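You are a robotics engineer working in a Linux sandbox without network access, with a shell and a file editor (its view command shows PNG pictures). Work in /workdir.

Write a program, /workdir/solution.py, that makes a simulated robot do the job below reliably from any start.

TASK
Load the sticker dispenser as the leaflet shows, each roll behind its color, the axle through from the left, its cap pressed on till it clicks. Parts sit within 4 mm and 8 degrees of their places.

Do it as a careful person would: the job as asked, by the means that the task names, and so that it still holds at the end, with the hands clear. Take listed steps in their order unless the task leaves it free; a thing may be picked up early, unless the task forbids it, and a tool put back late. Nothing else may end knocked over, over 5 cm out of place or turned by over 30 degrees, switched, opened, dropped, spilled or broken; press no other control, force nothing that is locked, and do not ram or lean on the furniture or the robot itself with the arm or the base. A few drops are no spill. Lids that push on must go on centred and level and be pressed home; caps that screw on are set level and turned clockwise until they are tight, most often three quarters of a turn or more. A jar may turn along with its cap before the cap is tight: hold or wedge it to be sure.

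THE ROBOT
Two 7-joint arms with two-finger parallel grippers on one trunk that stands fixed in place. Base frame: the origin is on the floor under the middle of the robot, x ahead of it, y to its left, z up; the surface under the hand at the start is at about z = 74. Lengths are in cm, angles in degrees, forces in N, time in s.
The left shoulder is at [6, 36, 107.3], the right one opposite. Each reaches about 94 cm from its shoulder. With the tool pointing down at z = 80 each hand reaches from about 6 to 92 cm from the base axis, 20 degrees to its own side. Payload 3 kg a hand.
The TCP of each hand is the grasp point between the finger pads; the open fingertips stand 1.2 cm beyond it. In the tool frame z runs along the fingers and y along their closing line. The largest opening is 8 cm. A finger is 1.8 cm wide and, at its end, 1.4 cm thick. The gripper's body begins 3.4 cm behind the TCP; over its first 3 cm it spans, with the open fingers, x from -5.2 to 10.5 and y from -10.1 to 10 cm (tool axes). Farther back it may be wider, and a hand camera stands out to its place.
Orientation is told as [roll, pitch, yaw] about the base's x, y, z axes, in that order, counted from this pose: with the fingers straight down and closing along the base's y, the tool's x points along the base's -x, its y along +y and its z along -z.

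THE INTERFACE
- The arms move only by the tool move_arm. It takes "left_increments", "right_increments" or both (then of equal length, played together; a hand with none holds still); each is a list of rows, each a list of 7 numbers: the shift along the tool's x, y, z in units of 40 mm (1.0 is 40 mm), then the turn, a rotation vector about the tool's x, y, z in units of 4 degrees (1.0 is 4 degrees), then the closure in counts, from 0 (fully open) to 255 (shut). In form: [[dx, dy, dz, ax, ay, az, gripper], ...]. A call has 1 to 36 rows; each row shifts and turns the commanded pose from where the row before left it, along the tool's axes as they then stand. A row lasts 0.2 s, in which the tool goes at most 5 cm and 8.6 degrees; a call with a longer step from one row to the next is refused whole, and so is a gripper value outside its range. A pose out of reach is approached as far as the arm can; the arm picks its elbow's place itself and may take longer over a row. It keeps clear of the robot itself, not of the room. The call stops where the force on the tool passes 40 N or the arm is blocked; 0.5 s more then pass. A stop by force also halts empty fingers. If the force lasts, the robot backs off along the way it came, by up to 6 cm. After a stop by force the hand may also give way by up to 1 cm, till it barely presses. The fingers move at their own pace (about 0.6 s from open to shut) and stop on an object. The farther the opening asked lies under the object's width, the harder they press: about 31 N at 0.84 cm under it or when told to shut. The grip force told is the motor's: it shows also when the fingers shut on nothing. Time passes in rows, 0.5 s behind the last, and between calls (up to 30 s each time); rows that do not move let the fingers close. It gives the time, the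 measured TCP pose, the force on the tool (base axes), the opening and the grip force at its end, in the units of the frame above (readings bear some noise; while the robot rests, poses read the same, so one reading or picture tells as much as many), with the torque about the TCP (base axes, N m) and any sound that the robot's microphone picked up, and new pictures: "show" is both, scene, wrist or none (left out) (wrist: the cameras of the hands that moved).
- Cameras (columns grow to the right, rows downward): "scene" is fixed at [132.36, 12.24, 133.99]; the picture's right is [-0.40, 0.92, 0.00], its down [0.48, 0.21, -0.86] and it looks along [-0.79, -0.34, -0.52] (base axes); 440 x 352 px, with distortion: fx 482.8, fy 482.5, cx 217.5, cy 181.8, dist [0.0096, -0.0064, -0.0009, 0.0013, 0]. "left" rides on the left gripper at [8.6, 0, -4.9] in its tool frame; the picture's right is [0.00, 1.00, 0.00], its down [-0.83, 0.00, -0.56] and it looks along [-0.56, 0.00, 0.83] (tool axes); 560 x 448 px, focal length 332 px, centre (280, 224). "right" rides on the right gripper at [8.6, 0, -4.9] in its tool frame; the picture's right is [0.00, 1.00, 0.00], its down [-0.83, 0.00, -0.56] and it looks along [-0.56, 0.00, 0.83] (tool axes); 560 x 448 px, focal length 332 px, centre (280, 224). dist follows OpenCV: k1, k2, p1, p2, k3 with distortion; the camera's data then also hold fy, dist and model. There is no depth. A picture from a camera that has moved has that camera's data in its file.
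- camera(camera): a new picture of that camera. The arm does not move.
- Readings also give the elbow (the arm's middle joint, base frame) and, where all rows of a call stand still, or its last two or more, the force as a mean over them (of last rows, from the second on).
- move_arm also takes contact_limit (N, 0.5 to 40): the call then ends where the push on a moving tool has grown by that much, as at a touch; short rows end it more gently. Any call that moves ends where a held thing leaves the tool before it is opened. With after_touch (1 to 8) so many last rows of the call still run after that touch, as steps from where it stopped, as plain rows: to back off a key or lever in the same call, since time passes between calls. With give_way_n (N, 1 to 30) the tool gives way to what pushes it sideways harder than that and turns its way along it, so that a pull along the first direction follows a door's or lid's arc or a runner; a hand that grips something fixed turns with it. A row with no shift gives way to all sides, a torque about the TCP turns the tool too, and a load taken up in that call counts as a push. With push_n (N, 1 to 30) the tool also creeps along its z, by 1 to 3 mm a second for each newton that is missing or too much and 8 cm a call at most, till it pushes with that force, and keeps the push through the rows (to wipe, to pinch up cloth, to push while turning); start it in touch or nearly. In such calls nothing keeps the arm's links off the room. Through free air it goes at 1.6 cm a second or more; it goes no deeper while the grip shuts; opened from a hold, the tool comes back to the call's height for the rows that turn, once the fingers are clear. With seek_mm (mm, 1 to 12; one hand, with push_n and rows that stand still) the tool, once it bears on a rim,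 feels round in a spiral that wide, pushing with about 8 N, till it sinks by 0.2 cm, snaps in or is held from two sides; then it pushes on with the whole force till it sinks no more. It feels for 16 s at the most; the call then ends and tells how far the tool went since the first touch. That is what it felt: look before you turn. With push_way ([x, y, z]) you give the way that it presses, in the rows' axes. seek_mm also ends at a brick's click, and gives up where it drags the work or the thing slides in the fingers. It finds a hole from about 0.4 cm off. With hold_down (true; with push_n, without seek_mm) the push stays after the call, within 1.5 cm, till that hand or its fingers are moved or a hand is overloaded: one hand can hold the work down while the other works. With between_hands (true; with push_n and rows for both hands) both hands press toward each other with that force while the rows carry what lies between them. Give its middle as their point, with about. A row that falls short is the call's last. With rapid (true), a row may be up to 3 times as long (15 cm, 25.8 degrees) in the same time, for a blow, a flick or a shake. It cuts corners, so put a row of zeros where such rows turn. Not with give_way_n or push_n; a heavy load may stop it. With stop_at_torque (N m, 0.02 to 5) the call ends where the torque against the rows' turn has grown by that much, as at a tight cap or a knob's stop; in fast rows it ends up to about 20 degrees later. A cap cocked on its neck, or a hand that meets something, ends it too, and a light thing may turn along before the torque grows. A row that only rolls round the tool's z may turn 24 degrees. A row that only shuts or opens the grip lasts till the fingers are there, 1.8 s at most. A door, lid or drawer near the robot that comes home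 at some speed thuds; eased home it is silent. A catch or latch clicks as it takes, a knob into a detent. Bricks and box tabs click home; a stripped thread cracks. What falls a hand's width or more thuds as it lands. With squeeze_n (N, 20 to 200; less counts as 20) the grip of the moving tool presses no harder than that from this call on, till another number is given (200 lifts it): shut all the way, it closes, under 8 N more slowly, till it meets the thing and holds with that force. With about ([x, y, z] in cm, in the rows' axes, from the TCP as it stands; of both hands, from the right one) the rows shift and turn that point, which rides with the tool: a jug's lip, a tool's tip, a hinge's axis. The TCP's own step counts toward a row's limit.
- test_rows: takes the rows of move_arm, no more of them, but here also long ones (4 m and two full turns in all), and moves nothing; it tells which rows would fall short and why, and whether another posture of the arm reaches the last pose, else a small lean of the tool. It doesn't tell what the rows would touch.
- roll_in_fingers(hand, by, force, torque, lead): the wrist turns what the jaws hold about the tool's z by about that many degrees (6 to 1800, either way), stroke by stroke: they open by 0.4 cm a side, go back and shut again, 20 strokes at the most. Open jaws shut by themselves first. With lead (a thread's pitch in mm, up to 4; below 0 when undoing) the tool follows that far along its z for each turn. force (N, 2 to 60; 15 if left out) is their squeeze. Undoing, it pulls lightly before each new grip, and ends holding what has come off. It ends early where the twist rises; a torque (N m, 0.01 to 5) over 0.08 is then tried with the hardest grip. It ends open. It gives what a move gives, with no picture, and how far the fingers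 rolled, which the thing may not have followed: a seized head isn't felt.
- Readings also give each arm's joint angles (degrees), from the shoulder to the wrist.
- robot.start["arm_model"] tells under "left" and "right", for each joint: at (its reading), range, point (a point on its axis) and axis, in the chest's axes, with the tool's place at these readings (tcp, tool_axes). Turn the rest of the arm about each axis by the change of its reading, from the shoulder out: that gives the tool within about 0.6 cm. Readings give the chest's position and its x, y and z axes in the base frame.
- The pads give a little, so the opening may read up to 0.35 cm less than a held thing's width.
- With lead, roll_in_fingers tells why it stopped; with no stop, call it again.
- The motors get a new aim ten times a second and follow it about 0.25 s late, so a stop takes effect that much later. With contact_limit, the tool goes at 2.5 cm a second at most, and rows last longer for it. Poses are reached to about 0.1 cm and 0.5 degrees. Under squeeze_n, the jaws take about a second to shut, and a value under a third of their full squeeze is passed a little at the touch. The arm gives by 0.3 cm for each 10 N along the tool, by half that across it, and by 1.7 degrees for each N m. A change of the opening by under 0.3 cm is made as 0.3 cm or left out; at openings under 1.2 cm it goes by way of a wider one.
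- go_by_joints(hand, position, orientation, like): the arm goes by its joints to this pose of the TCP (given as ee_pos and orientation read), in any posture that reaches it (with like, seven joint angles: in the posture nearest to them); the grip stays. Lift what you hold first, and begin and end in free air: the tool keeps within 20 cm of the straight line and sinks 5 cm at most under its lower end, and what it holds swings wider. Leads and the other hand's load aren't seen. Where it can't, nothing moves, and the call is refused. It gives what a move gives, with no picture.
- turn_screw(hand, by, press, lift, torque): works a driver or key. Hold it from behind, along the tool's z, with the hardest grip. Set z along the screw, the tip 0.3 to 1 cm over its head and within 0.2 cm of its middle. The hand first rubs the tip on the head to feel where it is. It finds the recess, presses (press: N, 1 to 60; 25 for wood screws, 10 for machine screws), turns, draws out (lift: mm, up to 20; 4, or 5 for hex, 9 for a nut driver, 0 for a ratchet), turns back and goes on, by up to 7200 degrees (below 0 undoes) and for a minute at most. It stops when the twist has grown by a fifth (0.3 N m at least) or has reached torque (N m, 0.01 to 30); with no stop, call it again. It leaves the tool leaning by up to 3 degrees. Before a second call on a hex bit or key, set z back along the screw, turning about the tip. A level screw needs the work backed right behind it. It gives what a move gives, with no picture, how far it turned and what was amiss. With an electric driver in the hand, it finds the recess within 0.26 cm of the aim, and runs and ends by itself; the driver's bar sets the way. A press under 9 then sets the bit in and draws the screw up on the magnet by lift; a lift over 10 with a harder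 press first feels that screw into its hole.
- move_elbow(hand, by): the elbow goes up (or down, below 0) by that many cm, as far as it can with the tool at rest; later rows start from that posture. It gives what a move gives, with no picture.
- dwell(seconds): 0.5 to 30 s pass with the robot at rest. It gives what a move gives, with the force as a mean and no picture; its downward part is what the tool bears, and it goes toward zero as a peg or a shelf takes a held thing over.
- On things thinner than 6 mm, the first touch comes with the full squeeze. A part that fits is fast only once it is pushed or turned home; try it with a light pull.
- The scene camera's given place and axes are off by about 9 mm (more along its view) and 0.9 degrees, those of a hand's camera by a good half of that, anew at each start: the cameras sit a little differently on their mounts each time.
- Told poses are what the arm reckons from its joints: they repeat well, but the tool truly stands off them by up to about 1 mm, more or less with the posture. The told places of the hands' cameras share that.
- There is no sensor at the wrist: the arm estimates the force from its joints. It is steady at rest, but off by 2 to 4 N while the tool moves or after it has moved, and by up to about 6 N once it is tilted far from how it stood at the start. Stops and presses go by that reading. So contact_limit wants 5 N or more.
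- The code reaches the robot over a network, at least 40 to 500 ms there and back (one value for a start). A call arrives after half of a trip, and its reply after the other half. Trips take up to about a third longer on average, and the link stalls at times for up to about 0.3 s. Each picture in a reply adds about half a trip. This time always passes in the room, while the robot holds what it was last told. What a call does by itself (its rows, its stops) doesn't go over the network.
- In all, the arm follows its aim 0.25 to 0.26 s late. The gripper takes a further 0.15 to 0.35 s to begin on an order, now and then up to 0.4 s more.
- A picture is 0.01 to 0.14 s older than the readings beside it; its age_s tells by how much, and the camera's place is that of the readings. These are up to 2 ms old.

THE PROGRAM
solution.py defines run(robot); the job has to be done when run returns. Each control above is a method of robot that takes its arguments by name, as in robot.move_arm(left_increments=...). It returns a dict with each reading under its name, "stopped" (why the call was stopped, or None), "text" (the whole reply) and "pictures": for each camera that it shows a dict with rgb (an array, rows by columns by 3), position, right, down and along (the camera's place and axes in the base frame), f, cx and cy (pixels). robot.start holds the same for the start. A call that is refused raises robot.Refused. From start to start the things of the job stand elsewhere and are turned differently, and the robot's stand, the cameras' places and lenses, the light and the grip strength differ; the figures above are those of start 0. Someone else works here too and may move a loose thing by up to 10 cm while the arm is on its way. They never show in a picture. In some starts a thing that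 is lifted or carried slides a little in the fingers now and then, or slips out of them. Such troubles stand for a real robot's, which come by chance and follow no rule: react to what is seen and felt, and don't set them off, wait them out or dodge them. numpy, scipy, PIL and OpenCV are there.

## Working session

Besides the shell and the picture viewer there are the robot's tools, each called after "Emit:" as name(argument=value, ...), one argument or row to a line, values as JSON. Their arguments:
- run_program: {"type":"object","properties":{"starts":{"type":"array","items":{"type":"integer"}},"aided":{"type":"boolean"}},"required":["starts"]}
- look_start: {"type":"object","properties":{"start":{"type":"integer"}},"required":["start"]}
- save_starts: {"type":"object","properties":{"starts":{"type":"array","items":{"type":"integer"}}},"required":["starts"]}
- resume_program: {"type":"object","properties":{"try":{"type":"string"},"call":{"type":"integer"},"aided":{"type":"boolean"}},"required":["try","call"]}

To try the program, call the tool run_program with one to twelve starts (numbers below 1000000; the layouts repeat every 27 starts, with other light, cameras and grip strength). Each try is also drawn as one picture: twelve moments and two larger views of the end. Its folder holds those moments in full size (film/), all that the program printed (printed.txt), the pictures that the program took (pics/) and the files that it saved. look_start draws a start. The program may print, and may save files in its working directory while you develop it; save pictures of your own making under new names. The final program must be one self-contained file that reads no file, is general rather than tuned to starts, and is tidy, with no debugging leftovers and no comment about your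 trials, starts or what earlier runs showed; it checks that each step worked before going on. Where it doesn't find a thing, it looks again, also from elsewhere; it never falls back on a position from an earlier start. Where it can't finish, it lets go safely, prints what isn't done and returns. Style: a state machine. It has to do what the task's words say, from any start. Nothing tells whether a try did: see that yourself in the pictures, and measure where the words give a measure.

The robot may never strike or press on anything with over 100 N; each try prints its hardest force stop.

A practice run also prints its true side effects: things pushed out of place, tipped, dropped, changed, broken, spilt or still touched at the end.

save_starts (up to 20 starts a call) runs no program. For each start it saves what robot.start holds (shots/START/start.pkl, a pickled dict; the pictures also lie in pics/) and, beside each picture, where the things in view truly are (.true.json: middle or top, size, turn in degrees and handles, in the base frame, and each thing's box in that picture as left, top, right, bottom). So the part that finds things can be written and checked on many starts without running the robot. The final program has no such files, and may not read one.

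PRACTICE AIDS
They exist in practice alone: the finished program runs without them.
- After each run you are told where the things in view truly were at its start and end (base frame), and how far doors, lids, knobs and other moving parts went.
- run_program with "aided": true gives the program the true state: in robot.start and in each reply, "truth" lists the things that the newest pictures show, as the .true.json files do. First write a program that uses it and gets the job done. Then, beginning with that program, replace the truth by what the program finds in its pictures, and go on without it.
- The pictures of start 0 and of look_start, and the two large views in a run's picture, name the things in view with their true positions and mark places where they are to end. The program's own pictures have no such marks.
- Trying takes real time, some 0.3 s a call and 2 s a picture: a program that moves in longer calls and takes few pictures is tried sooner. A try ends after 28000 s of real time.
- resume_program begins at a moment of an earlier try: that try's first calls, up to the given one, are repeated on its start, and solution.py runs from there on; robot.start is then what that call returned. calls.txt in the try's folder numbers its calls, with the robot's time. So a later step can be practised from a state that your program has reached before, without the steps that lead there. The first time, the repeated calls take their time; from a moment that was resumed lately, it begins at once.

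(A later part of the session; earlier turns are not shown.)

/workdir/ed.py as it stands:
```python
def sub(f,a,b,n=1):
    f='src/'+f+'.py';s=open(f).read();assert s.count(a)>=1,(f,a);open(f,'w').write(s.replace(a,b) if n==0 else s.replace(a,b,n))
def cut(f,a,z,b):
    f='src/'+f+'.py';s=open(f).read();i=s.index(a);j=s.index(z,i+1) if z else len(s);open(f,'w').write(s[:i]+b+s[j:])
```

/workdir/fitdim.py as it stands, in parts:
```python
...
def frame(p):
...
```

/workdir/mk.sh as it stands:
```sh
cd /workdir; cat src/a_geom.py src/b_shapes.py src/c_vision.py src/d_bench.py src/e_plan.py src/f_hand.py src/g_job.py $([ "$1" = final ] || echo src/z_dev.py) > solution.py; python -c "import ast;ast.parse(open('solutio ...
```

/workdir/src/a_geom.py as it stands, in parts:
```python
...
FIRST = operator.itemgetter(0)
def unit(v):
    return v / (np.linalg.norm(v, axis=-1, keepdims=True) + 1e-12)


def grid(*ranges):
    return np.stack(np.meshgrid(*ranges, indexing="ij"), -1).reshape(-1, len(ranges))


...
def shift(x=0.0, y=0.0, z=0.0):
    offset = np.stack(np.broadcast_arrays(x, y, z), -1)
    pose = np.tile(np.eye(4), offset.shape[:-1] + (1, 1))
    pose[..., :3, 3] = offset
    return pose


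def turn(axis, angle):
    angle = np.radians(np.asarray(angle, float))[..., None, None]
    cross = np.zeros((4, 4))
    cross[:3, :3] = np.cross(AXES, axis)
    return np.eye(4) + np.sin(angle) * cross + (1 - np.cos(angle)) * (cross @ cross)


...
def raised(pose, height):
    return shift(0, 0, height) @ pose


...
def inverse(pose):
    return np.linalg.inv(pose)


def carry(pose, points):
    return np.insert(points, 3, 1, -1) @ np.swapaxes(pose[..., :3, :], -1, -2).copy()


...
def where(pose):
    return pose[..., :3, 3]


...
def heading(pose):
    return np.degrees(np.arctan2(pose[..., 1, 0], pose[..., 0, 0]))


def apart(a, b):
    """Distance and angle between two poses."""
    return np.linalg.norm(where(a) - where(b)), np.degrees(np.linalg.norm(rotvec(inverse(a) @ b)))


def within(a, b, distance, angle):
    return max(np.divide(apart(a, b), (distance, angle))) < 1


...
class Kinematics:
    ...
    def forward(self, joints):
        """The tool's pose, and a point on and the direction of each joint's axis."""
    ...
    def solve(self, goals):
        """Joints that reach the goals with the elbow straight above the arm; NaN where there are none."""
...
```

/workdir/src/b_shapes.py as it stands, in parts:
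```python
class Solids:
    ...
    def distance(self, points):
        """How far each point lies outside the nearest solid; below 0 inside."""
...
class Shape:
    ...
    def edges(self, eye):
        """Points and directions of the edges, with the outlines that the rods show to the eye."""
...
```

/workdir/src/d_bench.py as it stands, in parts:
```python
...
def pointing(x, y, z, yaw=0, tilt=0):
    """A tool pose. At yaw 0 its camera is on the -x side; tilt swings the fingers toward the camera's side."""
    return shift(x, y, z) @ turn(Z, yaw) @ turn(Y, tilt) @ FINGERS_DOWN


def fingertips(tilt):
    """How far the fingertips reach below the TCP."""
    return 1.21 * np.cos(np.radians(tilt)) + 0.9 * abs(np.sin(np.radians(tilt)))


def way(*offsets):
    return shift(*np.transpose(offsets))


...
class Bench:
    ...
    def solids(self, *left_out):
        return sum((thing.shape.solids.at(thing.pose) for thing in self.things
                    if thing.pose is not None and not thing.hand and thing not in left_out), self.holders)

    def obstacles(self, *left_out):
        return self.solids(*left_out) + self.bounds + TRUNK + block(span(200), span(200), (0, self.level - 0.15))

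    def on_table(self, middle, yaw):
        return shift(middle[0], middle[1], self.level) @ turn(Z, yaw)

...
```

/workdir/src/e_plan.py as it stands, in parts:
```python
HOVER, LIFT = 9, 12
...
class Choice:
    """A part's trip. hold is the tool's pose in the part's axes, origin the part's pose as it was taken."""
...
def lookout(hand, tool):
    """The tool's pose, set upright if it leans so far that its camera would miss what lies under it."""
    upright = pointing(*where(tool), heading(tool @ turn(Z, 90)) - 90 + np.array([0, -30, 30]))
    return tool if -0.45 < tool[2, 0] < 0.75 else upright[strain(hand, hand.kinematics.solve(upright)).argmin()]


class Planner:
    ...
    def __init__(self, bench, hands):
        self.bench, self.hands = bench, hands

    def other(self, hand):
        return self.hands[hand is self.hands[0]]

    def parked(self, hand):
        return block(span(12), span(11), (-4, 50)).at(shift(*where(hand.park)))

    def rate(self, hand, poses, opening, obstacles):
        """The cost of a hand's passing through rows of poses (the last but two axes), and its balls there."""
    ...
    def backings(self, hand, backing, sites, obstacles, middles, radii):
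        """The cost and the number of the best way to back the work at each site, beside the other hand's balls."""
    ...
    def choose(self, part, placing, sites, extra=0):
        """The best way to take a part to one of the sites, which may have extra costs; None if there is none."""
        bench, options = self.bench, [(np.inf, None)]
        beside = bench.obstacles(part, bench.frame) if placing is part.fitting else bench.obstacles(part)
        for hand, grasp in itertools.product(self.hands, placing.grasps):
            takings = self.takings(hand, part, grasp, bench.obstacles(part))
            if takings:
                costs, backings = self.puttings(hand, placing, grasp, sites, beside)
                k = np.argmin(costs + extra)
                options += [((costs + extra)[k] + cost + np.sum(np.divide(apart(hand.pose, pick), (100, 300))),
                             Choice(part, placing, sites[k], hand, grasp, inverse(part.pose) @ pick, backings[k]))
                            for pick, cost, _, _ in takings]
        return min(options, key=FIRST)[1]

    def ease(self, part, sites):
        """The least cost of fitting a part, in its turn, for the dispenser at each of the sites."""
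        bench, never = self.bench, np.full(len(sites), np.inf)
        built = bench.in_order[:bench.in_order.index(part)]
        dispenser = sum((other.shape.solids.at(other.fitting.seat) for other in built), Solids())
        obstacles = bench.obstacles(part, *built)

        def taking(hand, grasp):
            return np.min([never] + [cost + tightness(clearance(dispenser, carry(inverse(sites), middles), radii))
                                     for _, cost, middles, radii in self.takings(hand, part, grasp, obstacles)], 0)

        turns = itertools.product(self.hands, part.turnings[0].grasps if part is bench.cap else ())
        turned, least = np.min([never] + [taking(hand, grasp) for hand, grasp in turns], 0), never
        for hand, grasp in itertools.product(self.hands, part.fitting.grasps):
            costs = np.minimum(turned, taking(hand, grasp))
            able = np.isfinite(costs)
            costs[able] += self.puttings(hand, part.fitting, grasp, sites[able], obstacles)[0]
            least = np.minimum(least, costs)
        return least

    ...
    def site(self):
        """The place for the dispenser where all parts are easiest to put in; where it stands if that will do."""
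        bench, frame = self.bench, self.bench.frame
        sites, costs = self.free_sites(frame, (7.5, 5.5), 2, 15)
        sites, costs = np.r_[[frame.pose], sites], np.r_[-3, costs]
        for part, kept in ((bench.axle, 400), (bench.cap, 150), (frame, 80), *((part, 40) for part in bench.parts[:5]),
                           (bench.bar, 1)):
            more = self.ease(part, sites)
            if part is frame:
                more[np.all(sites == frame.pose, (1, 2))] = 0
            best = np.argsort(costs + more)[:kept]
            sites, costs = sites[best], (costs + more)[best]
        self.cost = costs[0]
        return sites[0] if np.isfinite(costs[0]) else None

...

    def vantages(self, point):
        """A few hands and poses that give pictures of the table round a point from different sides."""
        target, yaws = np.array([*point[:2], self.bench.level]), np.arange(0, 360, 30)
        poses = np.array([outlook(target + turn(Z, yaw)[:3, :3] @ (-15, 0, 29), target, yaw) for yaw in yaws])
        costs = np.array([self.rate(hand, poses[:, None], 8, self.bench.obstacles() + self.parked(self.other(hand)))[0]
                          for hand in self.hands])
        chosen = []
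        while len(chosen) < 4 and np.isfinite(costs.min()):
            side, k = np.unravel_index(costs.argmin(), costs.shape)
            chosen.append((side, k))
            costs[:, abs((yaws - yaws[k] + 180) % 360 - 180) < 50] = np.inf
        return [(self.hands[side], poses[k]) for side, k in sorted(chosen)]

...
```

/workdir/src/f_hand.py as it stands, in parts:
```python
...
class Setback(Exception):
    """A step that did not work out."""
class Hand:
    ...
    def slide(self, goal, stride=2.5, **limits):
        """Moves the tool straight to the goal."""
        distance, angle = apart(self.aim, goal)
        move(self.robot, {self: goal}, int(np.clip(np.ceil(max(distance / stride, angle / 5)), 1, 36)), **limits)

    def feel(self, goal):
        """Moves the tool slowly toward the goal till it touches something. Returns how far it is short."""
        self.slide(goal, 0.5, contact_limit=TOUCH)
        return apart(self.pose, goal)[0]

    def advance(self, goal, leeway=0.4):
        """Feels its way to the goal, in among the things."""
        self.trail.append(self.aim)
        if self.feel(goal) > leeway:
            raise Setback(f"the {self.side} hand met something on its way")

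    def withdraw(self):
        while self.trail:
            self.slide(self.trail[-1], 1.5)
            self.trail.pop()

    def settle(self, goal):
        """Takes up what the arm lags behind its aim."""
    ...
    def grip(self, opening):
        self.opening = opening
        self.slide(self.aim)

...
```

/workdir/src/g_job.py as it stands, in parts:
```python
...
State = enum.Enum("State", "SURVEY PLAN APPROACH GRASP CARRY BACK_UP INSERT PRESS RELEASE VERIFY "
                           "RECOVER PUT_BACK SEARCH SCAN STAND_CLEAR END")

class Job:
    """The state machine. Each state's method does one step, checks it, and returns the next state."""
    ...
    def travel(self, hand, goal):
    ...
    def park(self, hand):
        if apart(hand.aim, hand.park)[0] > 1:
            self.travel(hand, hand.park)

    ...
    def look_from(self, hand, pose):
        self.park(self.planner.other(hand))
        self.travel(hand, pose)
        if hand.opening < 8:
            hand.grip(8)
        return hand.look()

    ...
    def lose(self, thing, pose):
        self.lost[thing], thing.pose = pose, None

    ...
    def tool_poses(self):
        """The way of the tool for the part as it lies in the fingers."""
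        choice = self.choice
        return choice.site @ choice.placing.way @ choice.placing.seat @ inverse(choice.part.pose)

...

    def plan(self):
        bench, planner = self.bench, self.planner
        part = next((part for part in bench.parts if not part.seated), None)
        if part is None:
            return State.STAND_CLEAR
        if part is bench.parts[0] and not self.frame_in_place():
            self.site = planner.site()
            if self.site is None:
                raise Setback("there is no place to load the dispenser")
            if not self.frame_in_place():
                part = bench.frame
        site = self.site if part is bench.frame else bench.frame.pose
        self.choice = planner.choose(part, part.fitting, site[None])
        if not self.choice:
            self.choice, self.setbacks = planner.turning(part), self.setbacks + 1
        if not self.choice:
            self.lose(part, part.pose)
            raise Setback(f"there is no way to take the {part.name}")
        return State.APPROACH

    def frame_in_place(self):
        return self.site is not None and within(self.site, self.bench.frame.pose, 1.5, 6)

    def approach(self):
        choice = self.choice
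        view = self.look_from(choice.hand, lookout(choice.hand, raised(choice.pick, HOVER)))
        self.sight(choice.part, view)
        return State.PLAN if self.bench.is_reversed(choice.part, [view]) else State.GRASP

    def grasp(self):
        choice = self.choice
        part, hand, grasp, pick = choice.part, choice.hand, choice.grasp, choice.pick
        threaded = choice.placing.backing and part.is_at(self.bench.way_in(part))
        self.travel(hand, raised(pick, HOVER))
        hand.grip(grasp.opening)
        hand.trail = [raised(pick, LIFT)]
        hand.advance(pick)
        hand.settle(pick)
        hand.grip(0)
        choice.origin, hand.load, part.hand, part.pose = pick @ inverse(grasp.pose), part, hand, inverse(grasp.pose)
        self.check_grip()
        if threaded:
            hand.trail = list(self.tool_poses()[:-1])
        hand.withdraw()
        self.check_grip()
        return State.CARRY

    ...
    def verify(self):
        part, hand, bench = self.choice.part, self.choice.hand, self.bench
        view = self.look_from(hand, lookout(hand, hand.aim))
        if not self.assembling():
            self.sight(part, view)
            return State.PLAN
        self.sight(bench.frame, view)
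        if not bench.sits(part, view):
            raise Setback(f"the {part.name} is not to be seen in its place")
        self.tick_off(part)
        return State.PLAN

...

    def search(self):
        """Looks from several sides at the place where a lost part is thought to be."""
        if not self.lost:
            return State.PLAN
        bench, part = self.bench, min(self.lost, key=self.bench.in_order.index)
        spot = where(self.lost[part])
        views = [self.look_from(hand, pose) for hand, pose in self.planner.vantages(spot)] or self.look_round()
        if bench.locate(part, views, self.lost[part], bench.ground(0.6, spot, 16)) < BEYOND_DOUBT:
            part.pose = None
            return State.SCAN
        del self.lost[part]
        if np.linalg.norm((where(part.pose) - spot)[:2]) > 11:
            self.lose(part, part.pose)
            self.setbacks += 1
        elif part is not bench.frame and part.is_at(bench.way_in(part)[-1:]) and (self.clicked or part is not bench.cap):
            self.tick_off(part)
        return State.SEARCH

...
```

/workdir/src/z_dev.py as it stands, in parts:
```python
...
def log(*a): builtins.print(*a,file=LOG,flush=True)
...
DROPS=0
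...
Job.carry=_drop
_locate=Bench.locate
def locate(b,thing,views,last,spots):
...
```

```bash
cd /workdir && python - <<'E'
from ed import *
sub('e_plan','''        self.bench, self.hands = bench, hands
''','''        self.bench, self.hands, self.tried = bench, hands, collections.Counter()
''')
cut('e_plan','''                k = np.argmin(costs + extra)''','    def ease','''                costs += extra + 2 * max(0, self.tried[hand, id(grasp)] - 1)
                k = costs.argmin()
                options += [(costs[k] + cost + np.sum(np.divide(apart(hand.pose, pick), (100, 300))),
                             Choice(part, placing, sites[k], hand, grasp, inverse(part.pose) @ pick, backings[k]))
                            for pick, cost, _, _ in takings]
        choice = min(options, key=FIRST)[1]
        if choice:
            self.tried[choice.hand, id(choice.grasp)] += 1
        return choice

''')
sub('e_plan','''        sites, costs = np.r_[[frame.pose], sites], np.r_[-3, costs]
''','''        if within(frame.pose, bench.on_table(where(frame.pose), heading(frame.pose)), 0.3, 2):
            sites, costs = np.r_[[frame.pose], sites], np.r_[-3, costs]
''')
sub('e_plan','''    def vantages(''','''    def dragging(self, part):
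        """A hand and two poses between which its shut fingers can drag a part toward open ground; else None."""
        outline = carry(part.pose, part.shape.edges(X + Y)[0])
        ways = turn(Z, np.arange(0, 360, 20))[:, :3, 0] * 5
        taken = self.bench.solids(part) + self.bench.margins
        room = taken.distance(outline + np.linspace(ways / 5, ways, 5)[:, :, None])
        crowding = np.exp(-np.maximum(room, -1) / 1.5).mean((0, 2))
        spots = np.r_[[where(part.pose)], where(part.pose) + 0.7 * (outline - where(part.pose))[::len(outline) // 12]]
        turns = grid(np.arange(0, 360, 30), (0, -28, 28)).T
        starts = (shift(*spots.T)[:, None] @ pointing(0, 0, 0.5, *turns) @ shift(0, 0, -1.2)).reshape(-1, 4, 4)
        options = [(np.inf, None)]
        for hand, k in itertools.product(self.hands, np.argsort(crowding)[:4]):
            poses = way(HOVER * Z, 0 * Z, ways[k] / 2, ways[k]) @ starts[:, None]
            costs = self.rate(hand, poses, 0, self.bench.obstacles(part) + self.parked(self.other(hand)))[0]
            costs += np.linalg.norm(where(starts) - where(part.pose), axis=1) / 3 + 5 * crowding[k] / crowding.min()
            options.append((costs.min(), (hand, *poses[costs.argmin(), 1::2])))
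        return min(options, key=FIRST)[1]

    def vantages(''')
sub('g_job','''        if not self.choice:
            self.lose(part, part.pose)
            raise Setback(f"there is no way to take the {part.name}")
        return State.APPROACH
''','''        return State.APPROACH if self.choice else State.DRAG
''')
cut('g_job','    def plan(self):','        self.choice = planner.choose','''    def due(self):
        """The part whose turn it is."""
        bench = self.bench
        if not bench.parts[0].seated and (self.site is None or not within(self.site, bench.frame.pose, 1.5, 6)):
            return bench.frame
        return next((part for part in bench.parts if not part.seated), None)

    def plan(self):
        bench, planner = self.bench, self.planner
        if self.due() is bench.frame:
            self.site = planner.site()
            if self.site is None:
                return State.DRAG
        part = self.due()
        if part is None:
            return State.STAND_CLEAR
        site = self.site if part is bench.frame else bench.frame.pose
''')
cut('g_job','    def frame_in_place','    def approach','')
sub('g_job','''    def search(self):''','''    def drag(self):
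        """Puts the fingertips on a part that cannot be taken where it lies, and draws it out into the open."""
        part, self.choice = self.due(), None
        dragging = self.planner.dragging(part)
        if not dragging:
            self.lose(part, part.pose)
            raise Setback(f"there is no way to take the {part.name}")
        hand, start, end = dragging
        self.park(self.planner.other(hand))
        self.travel(hand, raised(start, HOVER))
        self.lose(part, part.pose)
        self.setbacks += 1
        hand.grip(0)
        hand.advance(raised(start, -1.5), np.inf)
        hand.slide(raised(hand.aim, -0.2))
        hand.feel(shift(*where(end) - where(start)) @ hand.aim)
        hand.trail = [raised(hand.aim, HOVER)]
        hand.withdraw()
        return State.SEARCH

    def search(self):''')
sub('g_job','"RECOVER PUT_BACK SEARCH','"RECOVER PUT_BACK DRAG SEARCH')
sub('g_job','''        if not self.choice:
            return State.SEARCH if''','''        if not self.choice:
            for hand in self.hands:
                hand.withdraw()
            return State.SEARCH if''')
sub('g_job','''        hand.settle(pick)
''','''        hand.settle(pick)
        if where(pick)[2] - fingertips(np.degrees(np.arccos(-pick[2, 2] * 0.9999))) < self.bench.level + 0.18:
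            hand.feel(raised(pick, -1.5))
''')
sub('g_job','''        view = self.look_from(hand, lookout(hand, hand.aim))
''','''        if not any(self.choice.placing is placing for placing in (part.fitting, *part.turnings)):
            self.lose(part, part.pose)
            return State.SEARCH
        view = self.look_from(hand, lookout(hand, hand.aim))
''')
cut('z_dev','DROPS=','_locate=','''DROPS={'left plate':1,'right plate':1};STOP='green roll'
_carry=Job.carry;DROPPED=collections.Counter()
def _drop(job):
    c=job.choice;h=c.hand
    if 'rng' not in LAST: LAST['rng']=np.random.default_rng(int(sum(job.robot.start['left_ee_pos'])*100+job.robot.start['pictures']['left']['rgb'].sum()))
    rng=LAST['rng'];DROPPED[c.part]+=1
    if DROPPED[c.part]<=1+(c.part.name=='cap') and rng.random()<DROPS.get(c.part.name,0):
        goal=job.tool_poses()[0];t=max(0,rng.uniform(-.5,.3))
        j=h.joints*(1-t)+t*h.kinematics.solve(goal);p=h.kinematics.forward(j)[0] if t else raised(h.aim,-rng.uniform(1,7))
        job.travel(h,p) if t else h.slide(p)
        log('## DROP',c.part.name,round(t,2),where(p))
        v=unit(where(goal)-where(c.origin))*[1,1,0]*4*t*(1-t)*rng.random()*8+(t==0)*5*Z+rng.normal(size=3)*[.5,.5,0]
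        h.opening=min(8,c.grasp.width+1.2);h.slide(shift(*v)@p,np.linalg.norm(v)/4+1e-3);h.grip(0)
        raise Setback('dropped')
    return _carry(job)
Job.carry=_drop
_due=Job.due
Job.due=lambda j:(lambda p:None if p and p.name==STOP else p)(_due(j))
''')
E
sh mk.sh
```

```text
(no output)
```

Emit:
run_program(
  starts=[161,162,163,164,165,166,167,168],
  aided=true,
)

```text
start 161: the program ran to its end; ended at 410 s after 220 calls; force stops 1, the hardest at 46 N; side effects: none; picture: runs/028_start161/film.png
truly, at the start (base frame, cm): dispenser frame middle [81.8, 5.7, 77.0], turned -16.0 degrees; green sticker roll middle [77.3, -22.4, 77.7], turned 53.0 degrees; yellow sticker roll middle [77.8, -10.4, 77.7], turned 53.0 degrees; red sticker roll middle [77.5, -16.4, 77.7], turned 54.0 degrees; spacer plate middle [71.0, 23.1, 78.3], turned -92.0 degrees; spacer plate middle [70.8, 18.6, 78.3], turned -92.0 degrees; dispenser axle middle [69.8, 5.9, 76.3], turned -2.0 degrees; guide bar middle [61.2, -13.4, 74.7], turned -77.0 degrees; axle cap middle [68.5, -14.1, 75.0], turned -125.0 degrees; cherry lip balm middle [58.2, 49.4, 80.6], turned -92.0 degrees; cherry lip balm middle [64.2, 49.2, 80.6], turned -92.0 degrees; apricot lip balm middle [70.2, 48.9, 80.6], turned -92.0 degrees; apricot lip balm middle [76.2, 48.7, 80.6], turned -92.0 degrees
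truly, at the end (base frame, cm): dispenser frame middle [60.0, 4.2, 77.0], turned -90.0 degrees; green sticker roll middle [77.3, -22.4, 77.7], turned 53.0 degrees; yellow sticker roll middle [77.8, -10.4, 77.7], turned 53.0 degrees; red sticker roll middle [77.5, -16.4, 77.7], turned 54.0 degrees; spacer plate middle [68.0, 32.8, 74.2], turned 145.0 degrees; spacer plate middle [70.9, 18.6, 78.3], turned -93.0 degrees; dispenser axle middle [69.4, 6.0, 76.6], turned -17.0 degrees; guide bar middle [61.2, -13.4, 74.7], turned -77.0 degrees; axle cap middle [68.5, -14.1, 75.0], turned -125.0 degrees
Setback in CARRY: dropped
Setback in DRAG: stopped in row 8 (left hand): the force on the tool passed its limit at 46 N (the readings are from after the stop); the commanded po
Not in place: left plate, right plate, green roll, yellow roll, red roll, axle, cap, guide bar

start 162: the program ran to its end; ended at 812 s after 438 calls; force stops 0; side effects: sticker plate on the floor; picture: runs/028_start162/film.png
truly, at the start (base frame, cm): dispenser frame middle [57.0, -26.4, 77.0], turned 179.0 degrees; green sticker roll middle [32.0, -19.5, 77.7], turned -41.0 degrees; yellow sticker roll middle [44.0, -20.7, 77.7], turned -41.0 degrees; red sticker roll middle [38.0, -20.1, 77.7], turned -40.0 degrees; spacer plate middle [77.9, -16.1, 78.3], turned 174.0 degrees; spacer plate middle [73.4, -15.6, 78.3], turned 174.0 degrees; dispenser axle middle [60.7, -13.7, 76.3], turned -96.0 degrees; guide bar middle [88.0, -30.3, 74.7], turned 149.0 degrees; axle cap middle [55.7, -3.2, 75.0], turned 83.0 degrees; leaflet middle [47.8, -45.4, 87.3], turned 178.0 degrees
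truly, at the end (base frame, cm): dispenser frame middle [46.0, -3.9, 77.0], turned 90.0 degrees; green sticker roll middle [32.0, -19.5, 77.7], turned -41.0 degrees; yellow sticker roll middle [44.0, -20.7, 77.7], turned -41.0 degrees; red sticker roll middle [38.0, -20.1, 77.7], turned -40.0 degrees; spacer plate middle [86.0, 55.5, 3.5], turned 165.0 degrees; spacer plate middle [73.4, -15.6, 78.3], turned 174.0 degrees; dispenser axle middle [60.7, -13.7, 76.3], turned -96.0 degrees; guide bar middle [88.0, -30.3, 74.7], turned 149.0 degrees; axle cap middle [55.7, -3.2, 75.0], turned 83.0 degrees
Setback in CARRY: dropped
Setback in CARRY: stopped (right hand): the held thing left the tool; the commanded pose is now the measured one
Not in place: left plate, right plate, green roll, yellow roll, red roll, axle, cap, guide bar

start 163: the program ran to its end; ended at 416 s after 263 calls; force stops 0; side effects: none; picture: runs/028_start163/film.png
truly, at the start (base frame, cm): dispenser frame middle [61.1, -15.2, 77.0], turned -8.0 degrees; green sticker roll middle [35.4, -14.5, 77.7], turned -29.0 degrees; yellow sticker roll middle [47.3, -13.2, 77.7], turned -29.0 degrees; red sticker roll middle [41.3, -13.9, 77.7], turned -27.0 degrees; spacer plate middle [79.5, -1.6, 78.3], turned -174.0 degrees; spacer plate middle [75.0, -2.1, 78.3], turned -174.0 degrees; dispenser axle middle [62.2, -2.9, 76.3], turned -84.0 degrees; guide bar middle [80.1, 8.7, 74.7], turned 161.0 degrees; axle cap middle [50.1, -2.5, 75.0], turned 68.0 degrees; leaflet middle [70.0, -37.5, 87.3], turned -172.0 degrees
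truly, at the end (base frame, cm): dispenser frame middle [61.1, -15.2, 77.0], turned -8.0 degrees; green sticker roll middle [35.4, -14.5, 77.7], turned -29.0 degrees; yellow sticker roll middle [47.3, -13.2, 77.7], turned -29.0 degrees; red sticker roll middle [41.3, -13.9, 77.7], turned -27.0 degrees; spacer plate middle [63.2, -14.1, 78.9], turned -8.0 degrees; spacer plate middle [59.3, -13.5, 78.9], turned -8.0 degrees; dispenser axle middle [62.2, -2.9, 76.3], turned -84.0 degrees; guide bar middle [80.1, 8.8, 74.7], turned 160.0 degrees; axle cap middle [50.1, -2.5, 75.0], turned 68.0 degrees
Setback in CARRY: dropped
Setback in INSERT: stopped in row 14 (right hand): the held thing left the tool; the commanded pose is now the measured one
Setback in CARRY: dropped
Setback in INSERT: the right plate does not go in
Not in place: green roll, yellow roll, red roll, axle, cap, guide bar

start 164: the program ran to its end; ended at 449 s after 223 calls; force stops 0; side effects: none; picture: runs/028_start164/film.png
truly, at the start (base frame, cm): dispenser frame middle [60.1, -23.1, 77.0], turned -7.0 degrees; green sticker roll middle [28.4, -16.7, 77.7], turned -39.0 degrees; yellow sticker roll middle [40.4, -17.5, 77.7], turned -39.0 degrees; red sticker roll middle [34.4, -17.1, 77.7], turned -38.0 degrees; spacer plate middle [74.1, -11.9, 78.3], turned 176.0 degrees; spacer plate middle [69.7, -11.6, 78.3], turned 176.0 degrees; dispenser axle middle [56.9, -10.1, 76.3], turned -94.0 degrees; guide bar middle [62.8, -1.5, 74.7], turned 45.0 degrees; axle cap middle [47.9, -1.4, 75.0], turned 12.0 degrees; leaflet middle [55.8, -41.2, 87.3], turned 174.0 degrees; cherry lip balm middle [100.8, 0.0, 80.6], turned 176.0 degrees
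truly, at the end (base frame, cm): dispenser frame middle [53.9, -20.0, 77.0], turned -15.0 degrees; green sticker roll middle [28.4, -16.7, 77.7], turned -39.0 degrees; yellow sticker roll middle [40.4, -17.5, 77.7], turned -39.0 degrees; red sticker roll middle [34.4, -17.1, 77.7], turned -38.0 degrees; spacer plate middle [77.1, -11.6, 75.5], turned -4.0 degrees; spacer plate middle [69.7, -11.6, 78.3], turned 176.0 degrees; dispenser axle middle [56.9, -10.1, 76.3], turned -94.0 degrees; guide bar middle [62.8, -1.5, 74.7], turned 45.0 degrees; axle cap middle [47.9, -1.4, 75.0], turned 12.0 degrees
Setback in CARRY: dropped
Setback in GRASP: the left plate is not in the fingers
Setback in APPROACH: the left plate is not where it should be
Setback in GRASP: the left plate is not in the fingers
Not in place: left plate, right plate, green roll, yellow roll, red roll, axle, cap, guide bar

start 165: the program ran to its end; ended at 260 s after 183 calls; force stops 0; side effects: none; picture: runs/028_start165/film.png
truly, at the start (base frame, cm): dispenser frame middle [63.8, -25.5, 77.0], turned -168.0 degrees; green sticker roll middle [30.8, -18.8, 77.7], turned -38.0 degrees; yellow sticker roll middle [42.8, -19.5, 77.7], turned -39.0 degrees; red sticker roll middle [36.8, -19.1, 77.7], turned -37.0 degrees; spacer plate middle [76.4, -13.6, 78.3], turned 176.0 degrees; spacer plate middle [72.0, -13.3, 78.3], turned 176.0 degrees; dispenser axle middle [59.2, -11.9, 76.3], turned -94.0 degrees; guide bar middle [65.0, -0.4, 74.7], turned 153.0 degrees; axle cap middle [39.4, -12.6, 75.0], turned 100.0 degrees; leaflet middle [55.7, -46.6, 87.3], turned 177.0 degrees
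truly, at the end (base frame, cm): dispenser frame middle [56.0, -22.1, 77.0], turned 165.0 degrees; green sticker roll middle [30.8, -18.8, 77.7], turned -38.0 degrees; yellow sticker roll middle [42.8, -19.5, 77.7], turned -39.0 degrees; red sticker roll middle [36.8, -19.1, 77.7], turned -37.0 degrees; spacer plate middle [53.7, -22.9, 78.9], turned 165.0 degrees; spacer plate middle [57.6, -23.9, 78.9], turned -15.0 degrees; dispenser axle middle [59.2, -11.9, 76.3], turned -94.0 degrees; guide bar middle [65.0, -0.4, 74.7], turned 153.0 degrees; axle cap middle [39.4, -12.6, 75.0], turned 100.0 degrees
Setback in GRASP: stopped in row 4 (right hand): the held thing left the tool; the commanded pose is now the measured one
Setback in CARRY: dropped
Setback in CARRY: dropped
Not in place: green roll, yellow roll, red roll, axle, cap, guide bar

start 166: the program ran to its end; ended at 482 s after 344 calls; force stops 0; side effects: none; picture: runs/028_start166/film.png
truly, at the start (base frame, cm): dispenser frame middle [55.5, -35.4, 77.0], turned -19.0 degrees; green sticker roll middle [32.1, -25.9, 77.7], turned -41.0 degrees; yellow sticker roll middle [44.0, -27.3, 77.7], turned -42.0 degrees; red sticker roll middle [38.0, -26.6, 77.7], turned -40.0 degrees; spacer plate middle [77.9, -23.2, 78.3], turned 173.0 degrees; spacer plate middle [73.5, -22.7, 78.3], turned 173.0 degrees; dispenser axle middle [60.8, -20.6, 76.3], turned -97.0 degrees; guide bar middle [76.1, -39.8, 74.7], turned -14.0 degrees; axle cap middle [55.2, -10.9, 75.0], turned 111.0 degrees; leaflet middle [51.2, -54.1, 87.3], turned 175.0 degrees
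truly, at the end (base frame, cm): dispenser frame middle [45.9, -10.0, 77.0], turned 90.0 degrees; green sticker roll middle [32.1, -25.9, 77.7], turned -41.0 degrees; yellow sticker roll middle [44.0, -27.3, 77.7], turned -42.0 degrees; red sticker roll middle [38.0, -26.6, 77.7], turned -40.0 degrees; spacer plate middle [44.5, -8.0, 78.9], turned 90.0 degrees; spacer plate middle [44.6, -12.0, 78.9], turned 90.0 degrees; dispenser axle middle [60.8, -20.6, 76.3], turned -97.0 degrees; guide bar middle [76.1, -39.8, 74.7], turned -14.0 degrees; axle cap middle [55.2, -10.9, 75.0], turned 111.0 degrees
Setback in APPROACH: the frame is not where it should be
Setback in CARRY: dropped
Setback in CARRY: dropped
Setback in CARRY: stopped (right hand): the held thing left the tool; the commanded pose is now the measured one
Setback in INSERT: the right plate does not go in
Setback in INSERT: the right plate does not go in
Not in place: green roll, yellow roll, red roll, axle, cap, guide bar

start 167: the program ran to its end; ended at 312 s after 202 calls; force stops 0; side effects: none; picture: runs/028_start167/film.png
truly, at the start (base frame, cm): dispenser frame middle [62.1, -21.3, 77.0], turned -113.0 degrees; green sticker roll middle [38.9, -15.6, 77.7], turned -38.0 degrees; yellow sticker roll middle [50.9, -16.4, 77.7], turned -38.0 degrees; red sticker roll middle [44.9, -16.0, 77.7], turned -37.0 degrees; spacer plate middle [84.5, -10.4, 78.3], turned 177.0 degrees; spacer plate middle [80.1, -10.1, 78.3], turned 177.0 degrees; dispenser axle middle [67.3, -8.7, 76.3], turned -93.0 degrees; guide bar middle [60.3, 1.3, 74.7], turned -128.0 degrees; axle cap middle [53.2, -7.7, 75.0], turned 167.0 degrees; leaflet middle [68.5, -45.2, 87.3],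 turned 176.0 degrees
truly, at the end (base frame, cm): dispenser frame middle [43.9, 0.0, 77.0], turned 90.0 degrees; green sticker roll middle [38.9, -15.6, 77.7], turned -38.0 degrees; yellow sticker roll middle [50.9, -16.4, 77.7], turned -38.0 degrees; red sticker roll middle [44.9, -16.0, 77.7], turned -37.0 degrees; spacer plate middle [42.5, 2.0, 78.9], turned -91.0 degrees; spacer plate middle [42.5, -2.0, 78.9], turned -90.0 degrees; dispenser axle middle [67.3, -8.7, 76.3], turned -93.0 degrees; guide bar middle [60.3, 1.3, 74.7], turned -128.0 degrees; axle cap middle [53.2, -7.7, 75.0], turned 167.0 degrees
Setback in CARRY: dropped
Setback in CARRY: dropped
Setback in INSERT: the right plate does not go in
Not in place: green roll, yellow roll, red roll, axle, cap, guide bar

start 168: the program ran to its end; ended at 376 s after 215 calls; force stops 0; side effects: none; picture: runs/028_start168/film.png
truly, at the start (base frame, cm): dispenser frame middle [63.1, -24.6, 77.0], turned 26.0 degrees; green sticker roll middle [32.5, -22.4, 77.7], turned -29.0 degrees; yellow sticker roll middle [44.5, -21.3, 77.7], turned -30.0 degrees; red sticker roll middle [38.5, -21.8, 77.7], turned -28.0 degrees; spacer plate middle [76.8, -10.2, 78.3], turned -175.0 degrees; spacer plate middle [72.3, -10.6, 78.3], turned -175.0 degrees; dispenser axle middle [59.5, -11.2, 76.3], turned -85.0 degrees; guide bar middle [66.4, 1.5, 74.7], turned 6.0 degrees; axle cap middle [52.2, -0.7, 75.0], turned 92.0 degrees; leaflet middle [62.6, -45.9, 87.3], turned -177.0 degrees
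truly, at the end (base frame, cm): dispenser frame middle [44.0, -3.9, 77.0], turned 90.0 degrees; green sticker roll middle [32.5, -22.4, 77.7], turned -29.0 degrees; yellow sticker roll middle [44.5, -21.3, 77.7], turned -30.0 degrees; red sticker roll middle [38.5, -21.8, 77.7], turned -28.0 degrees; spacer plate middle [76.8, -10.2, 78.3], turned -175.0 degrees; spacer plate middle [62.7, -3.9, 74.2], turned -20.0 degrees; dispenser axle middle [59.5, -11.3, 76.3], turned -85.0 degrees; guide bar middle [66.4, 1.8, 74.7], turned 3.0 degrees; axle cap middle [52.2, -0.7, 75.0], turned 92.0 degrees
Setback in CARRY: dropped
Not in place: left plate, right plate, green roll, yellow roll, red roll, axle, cap, guide bar
```

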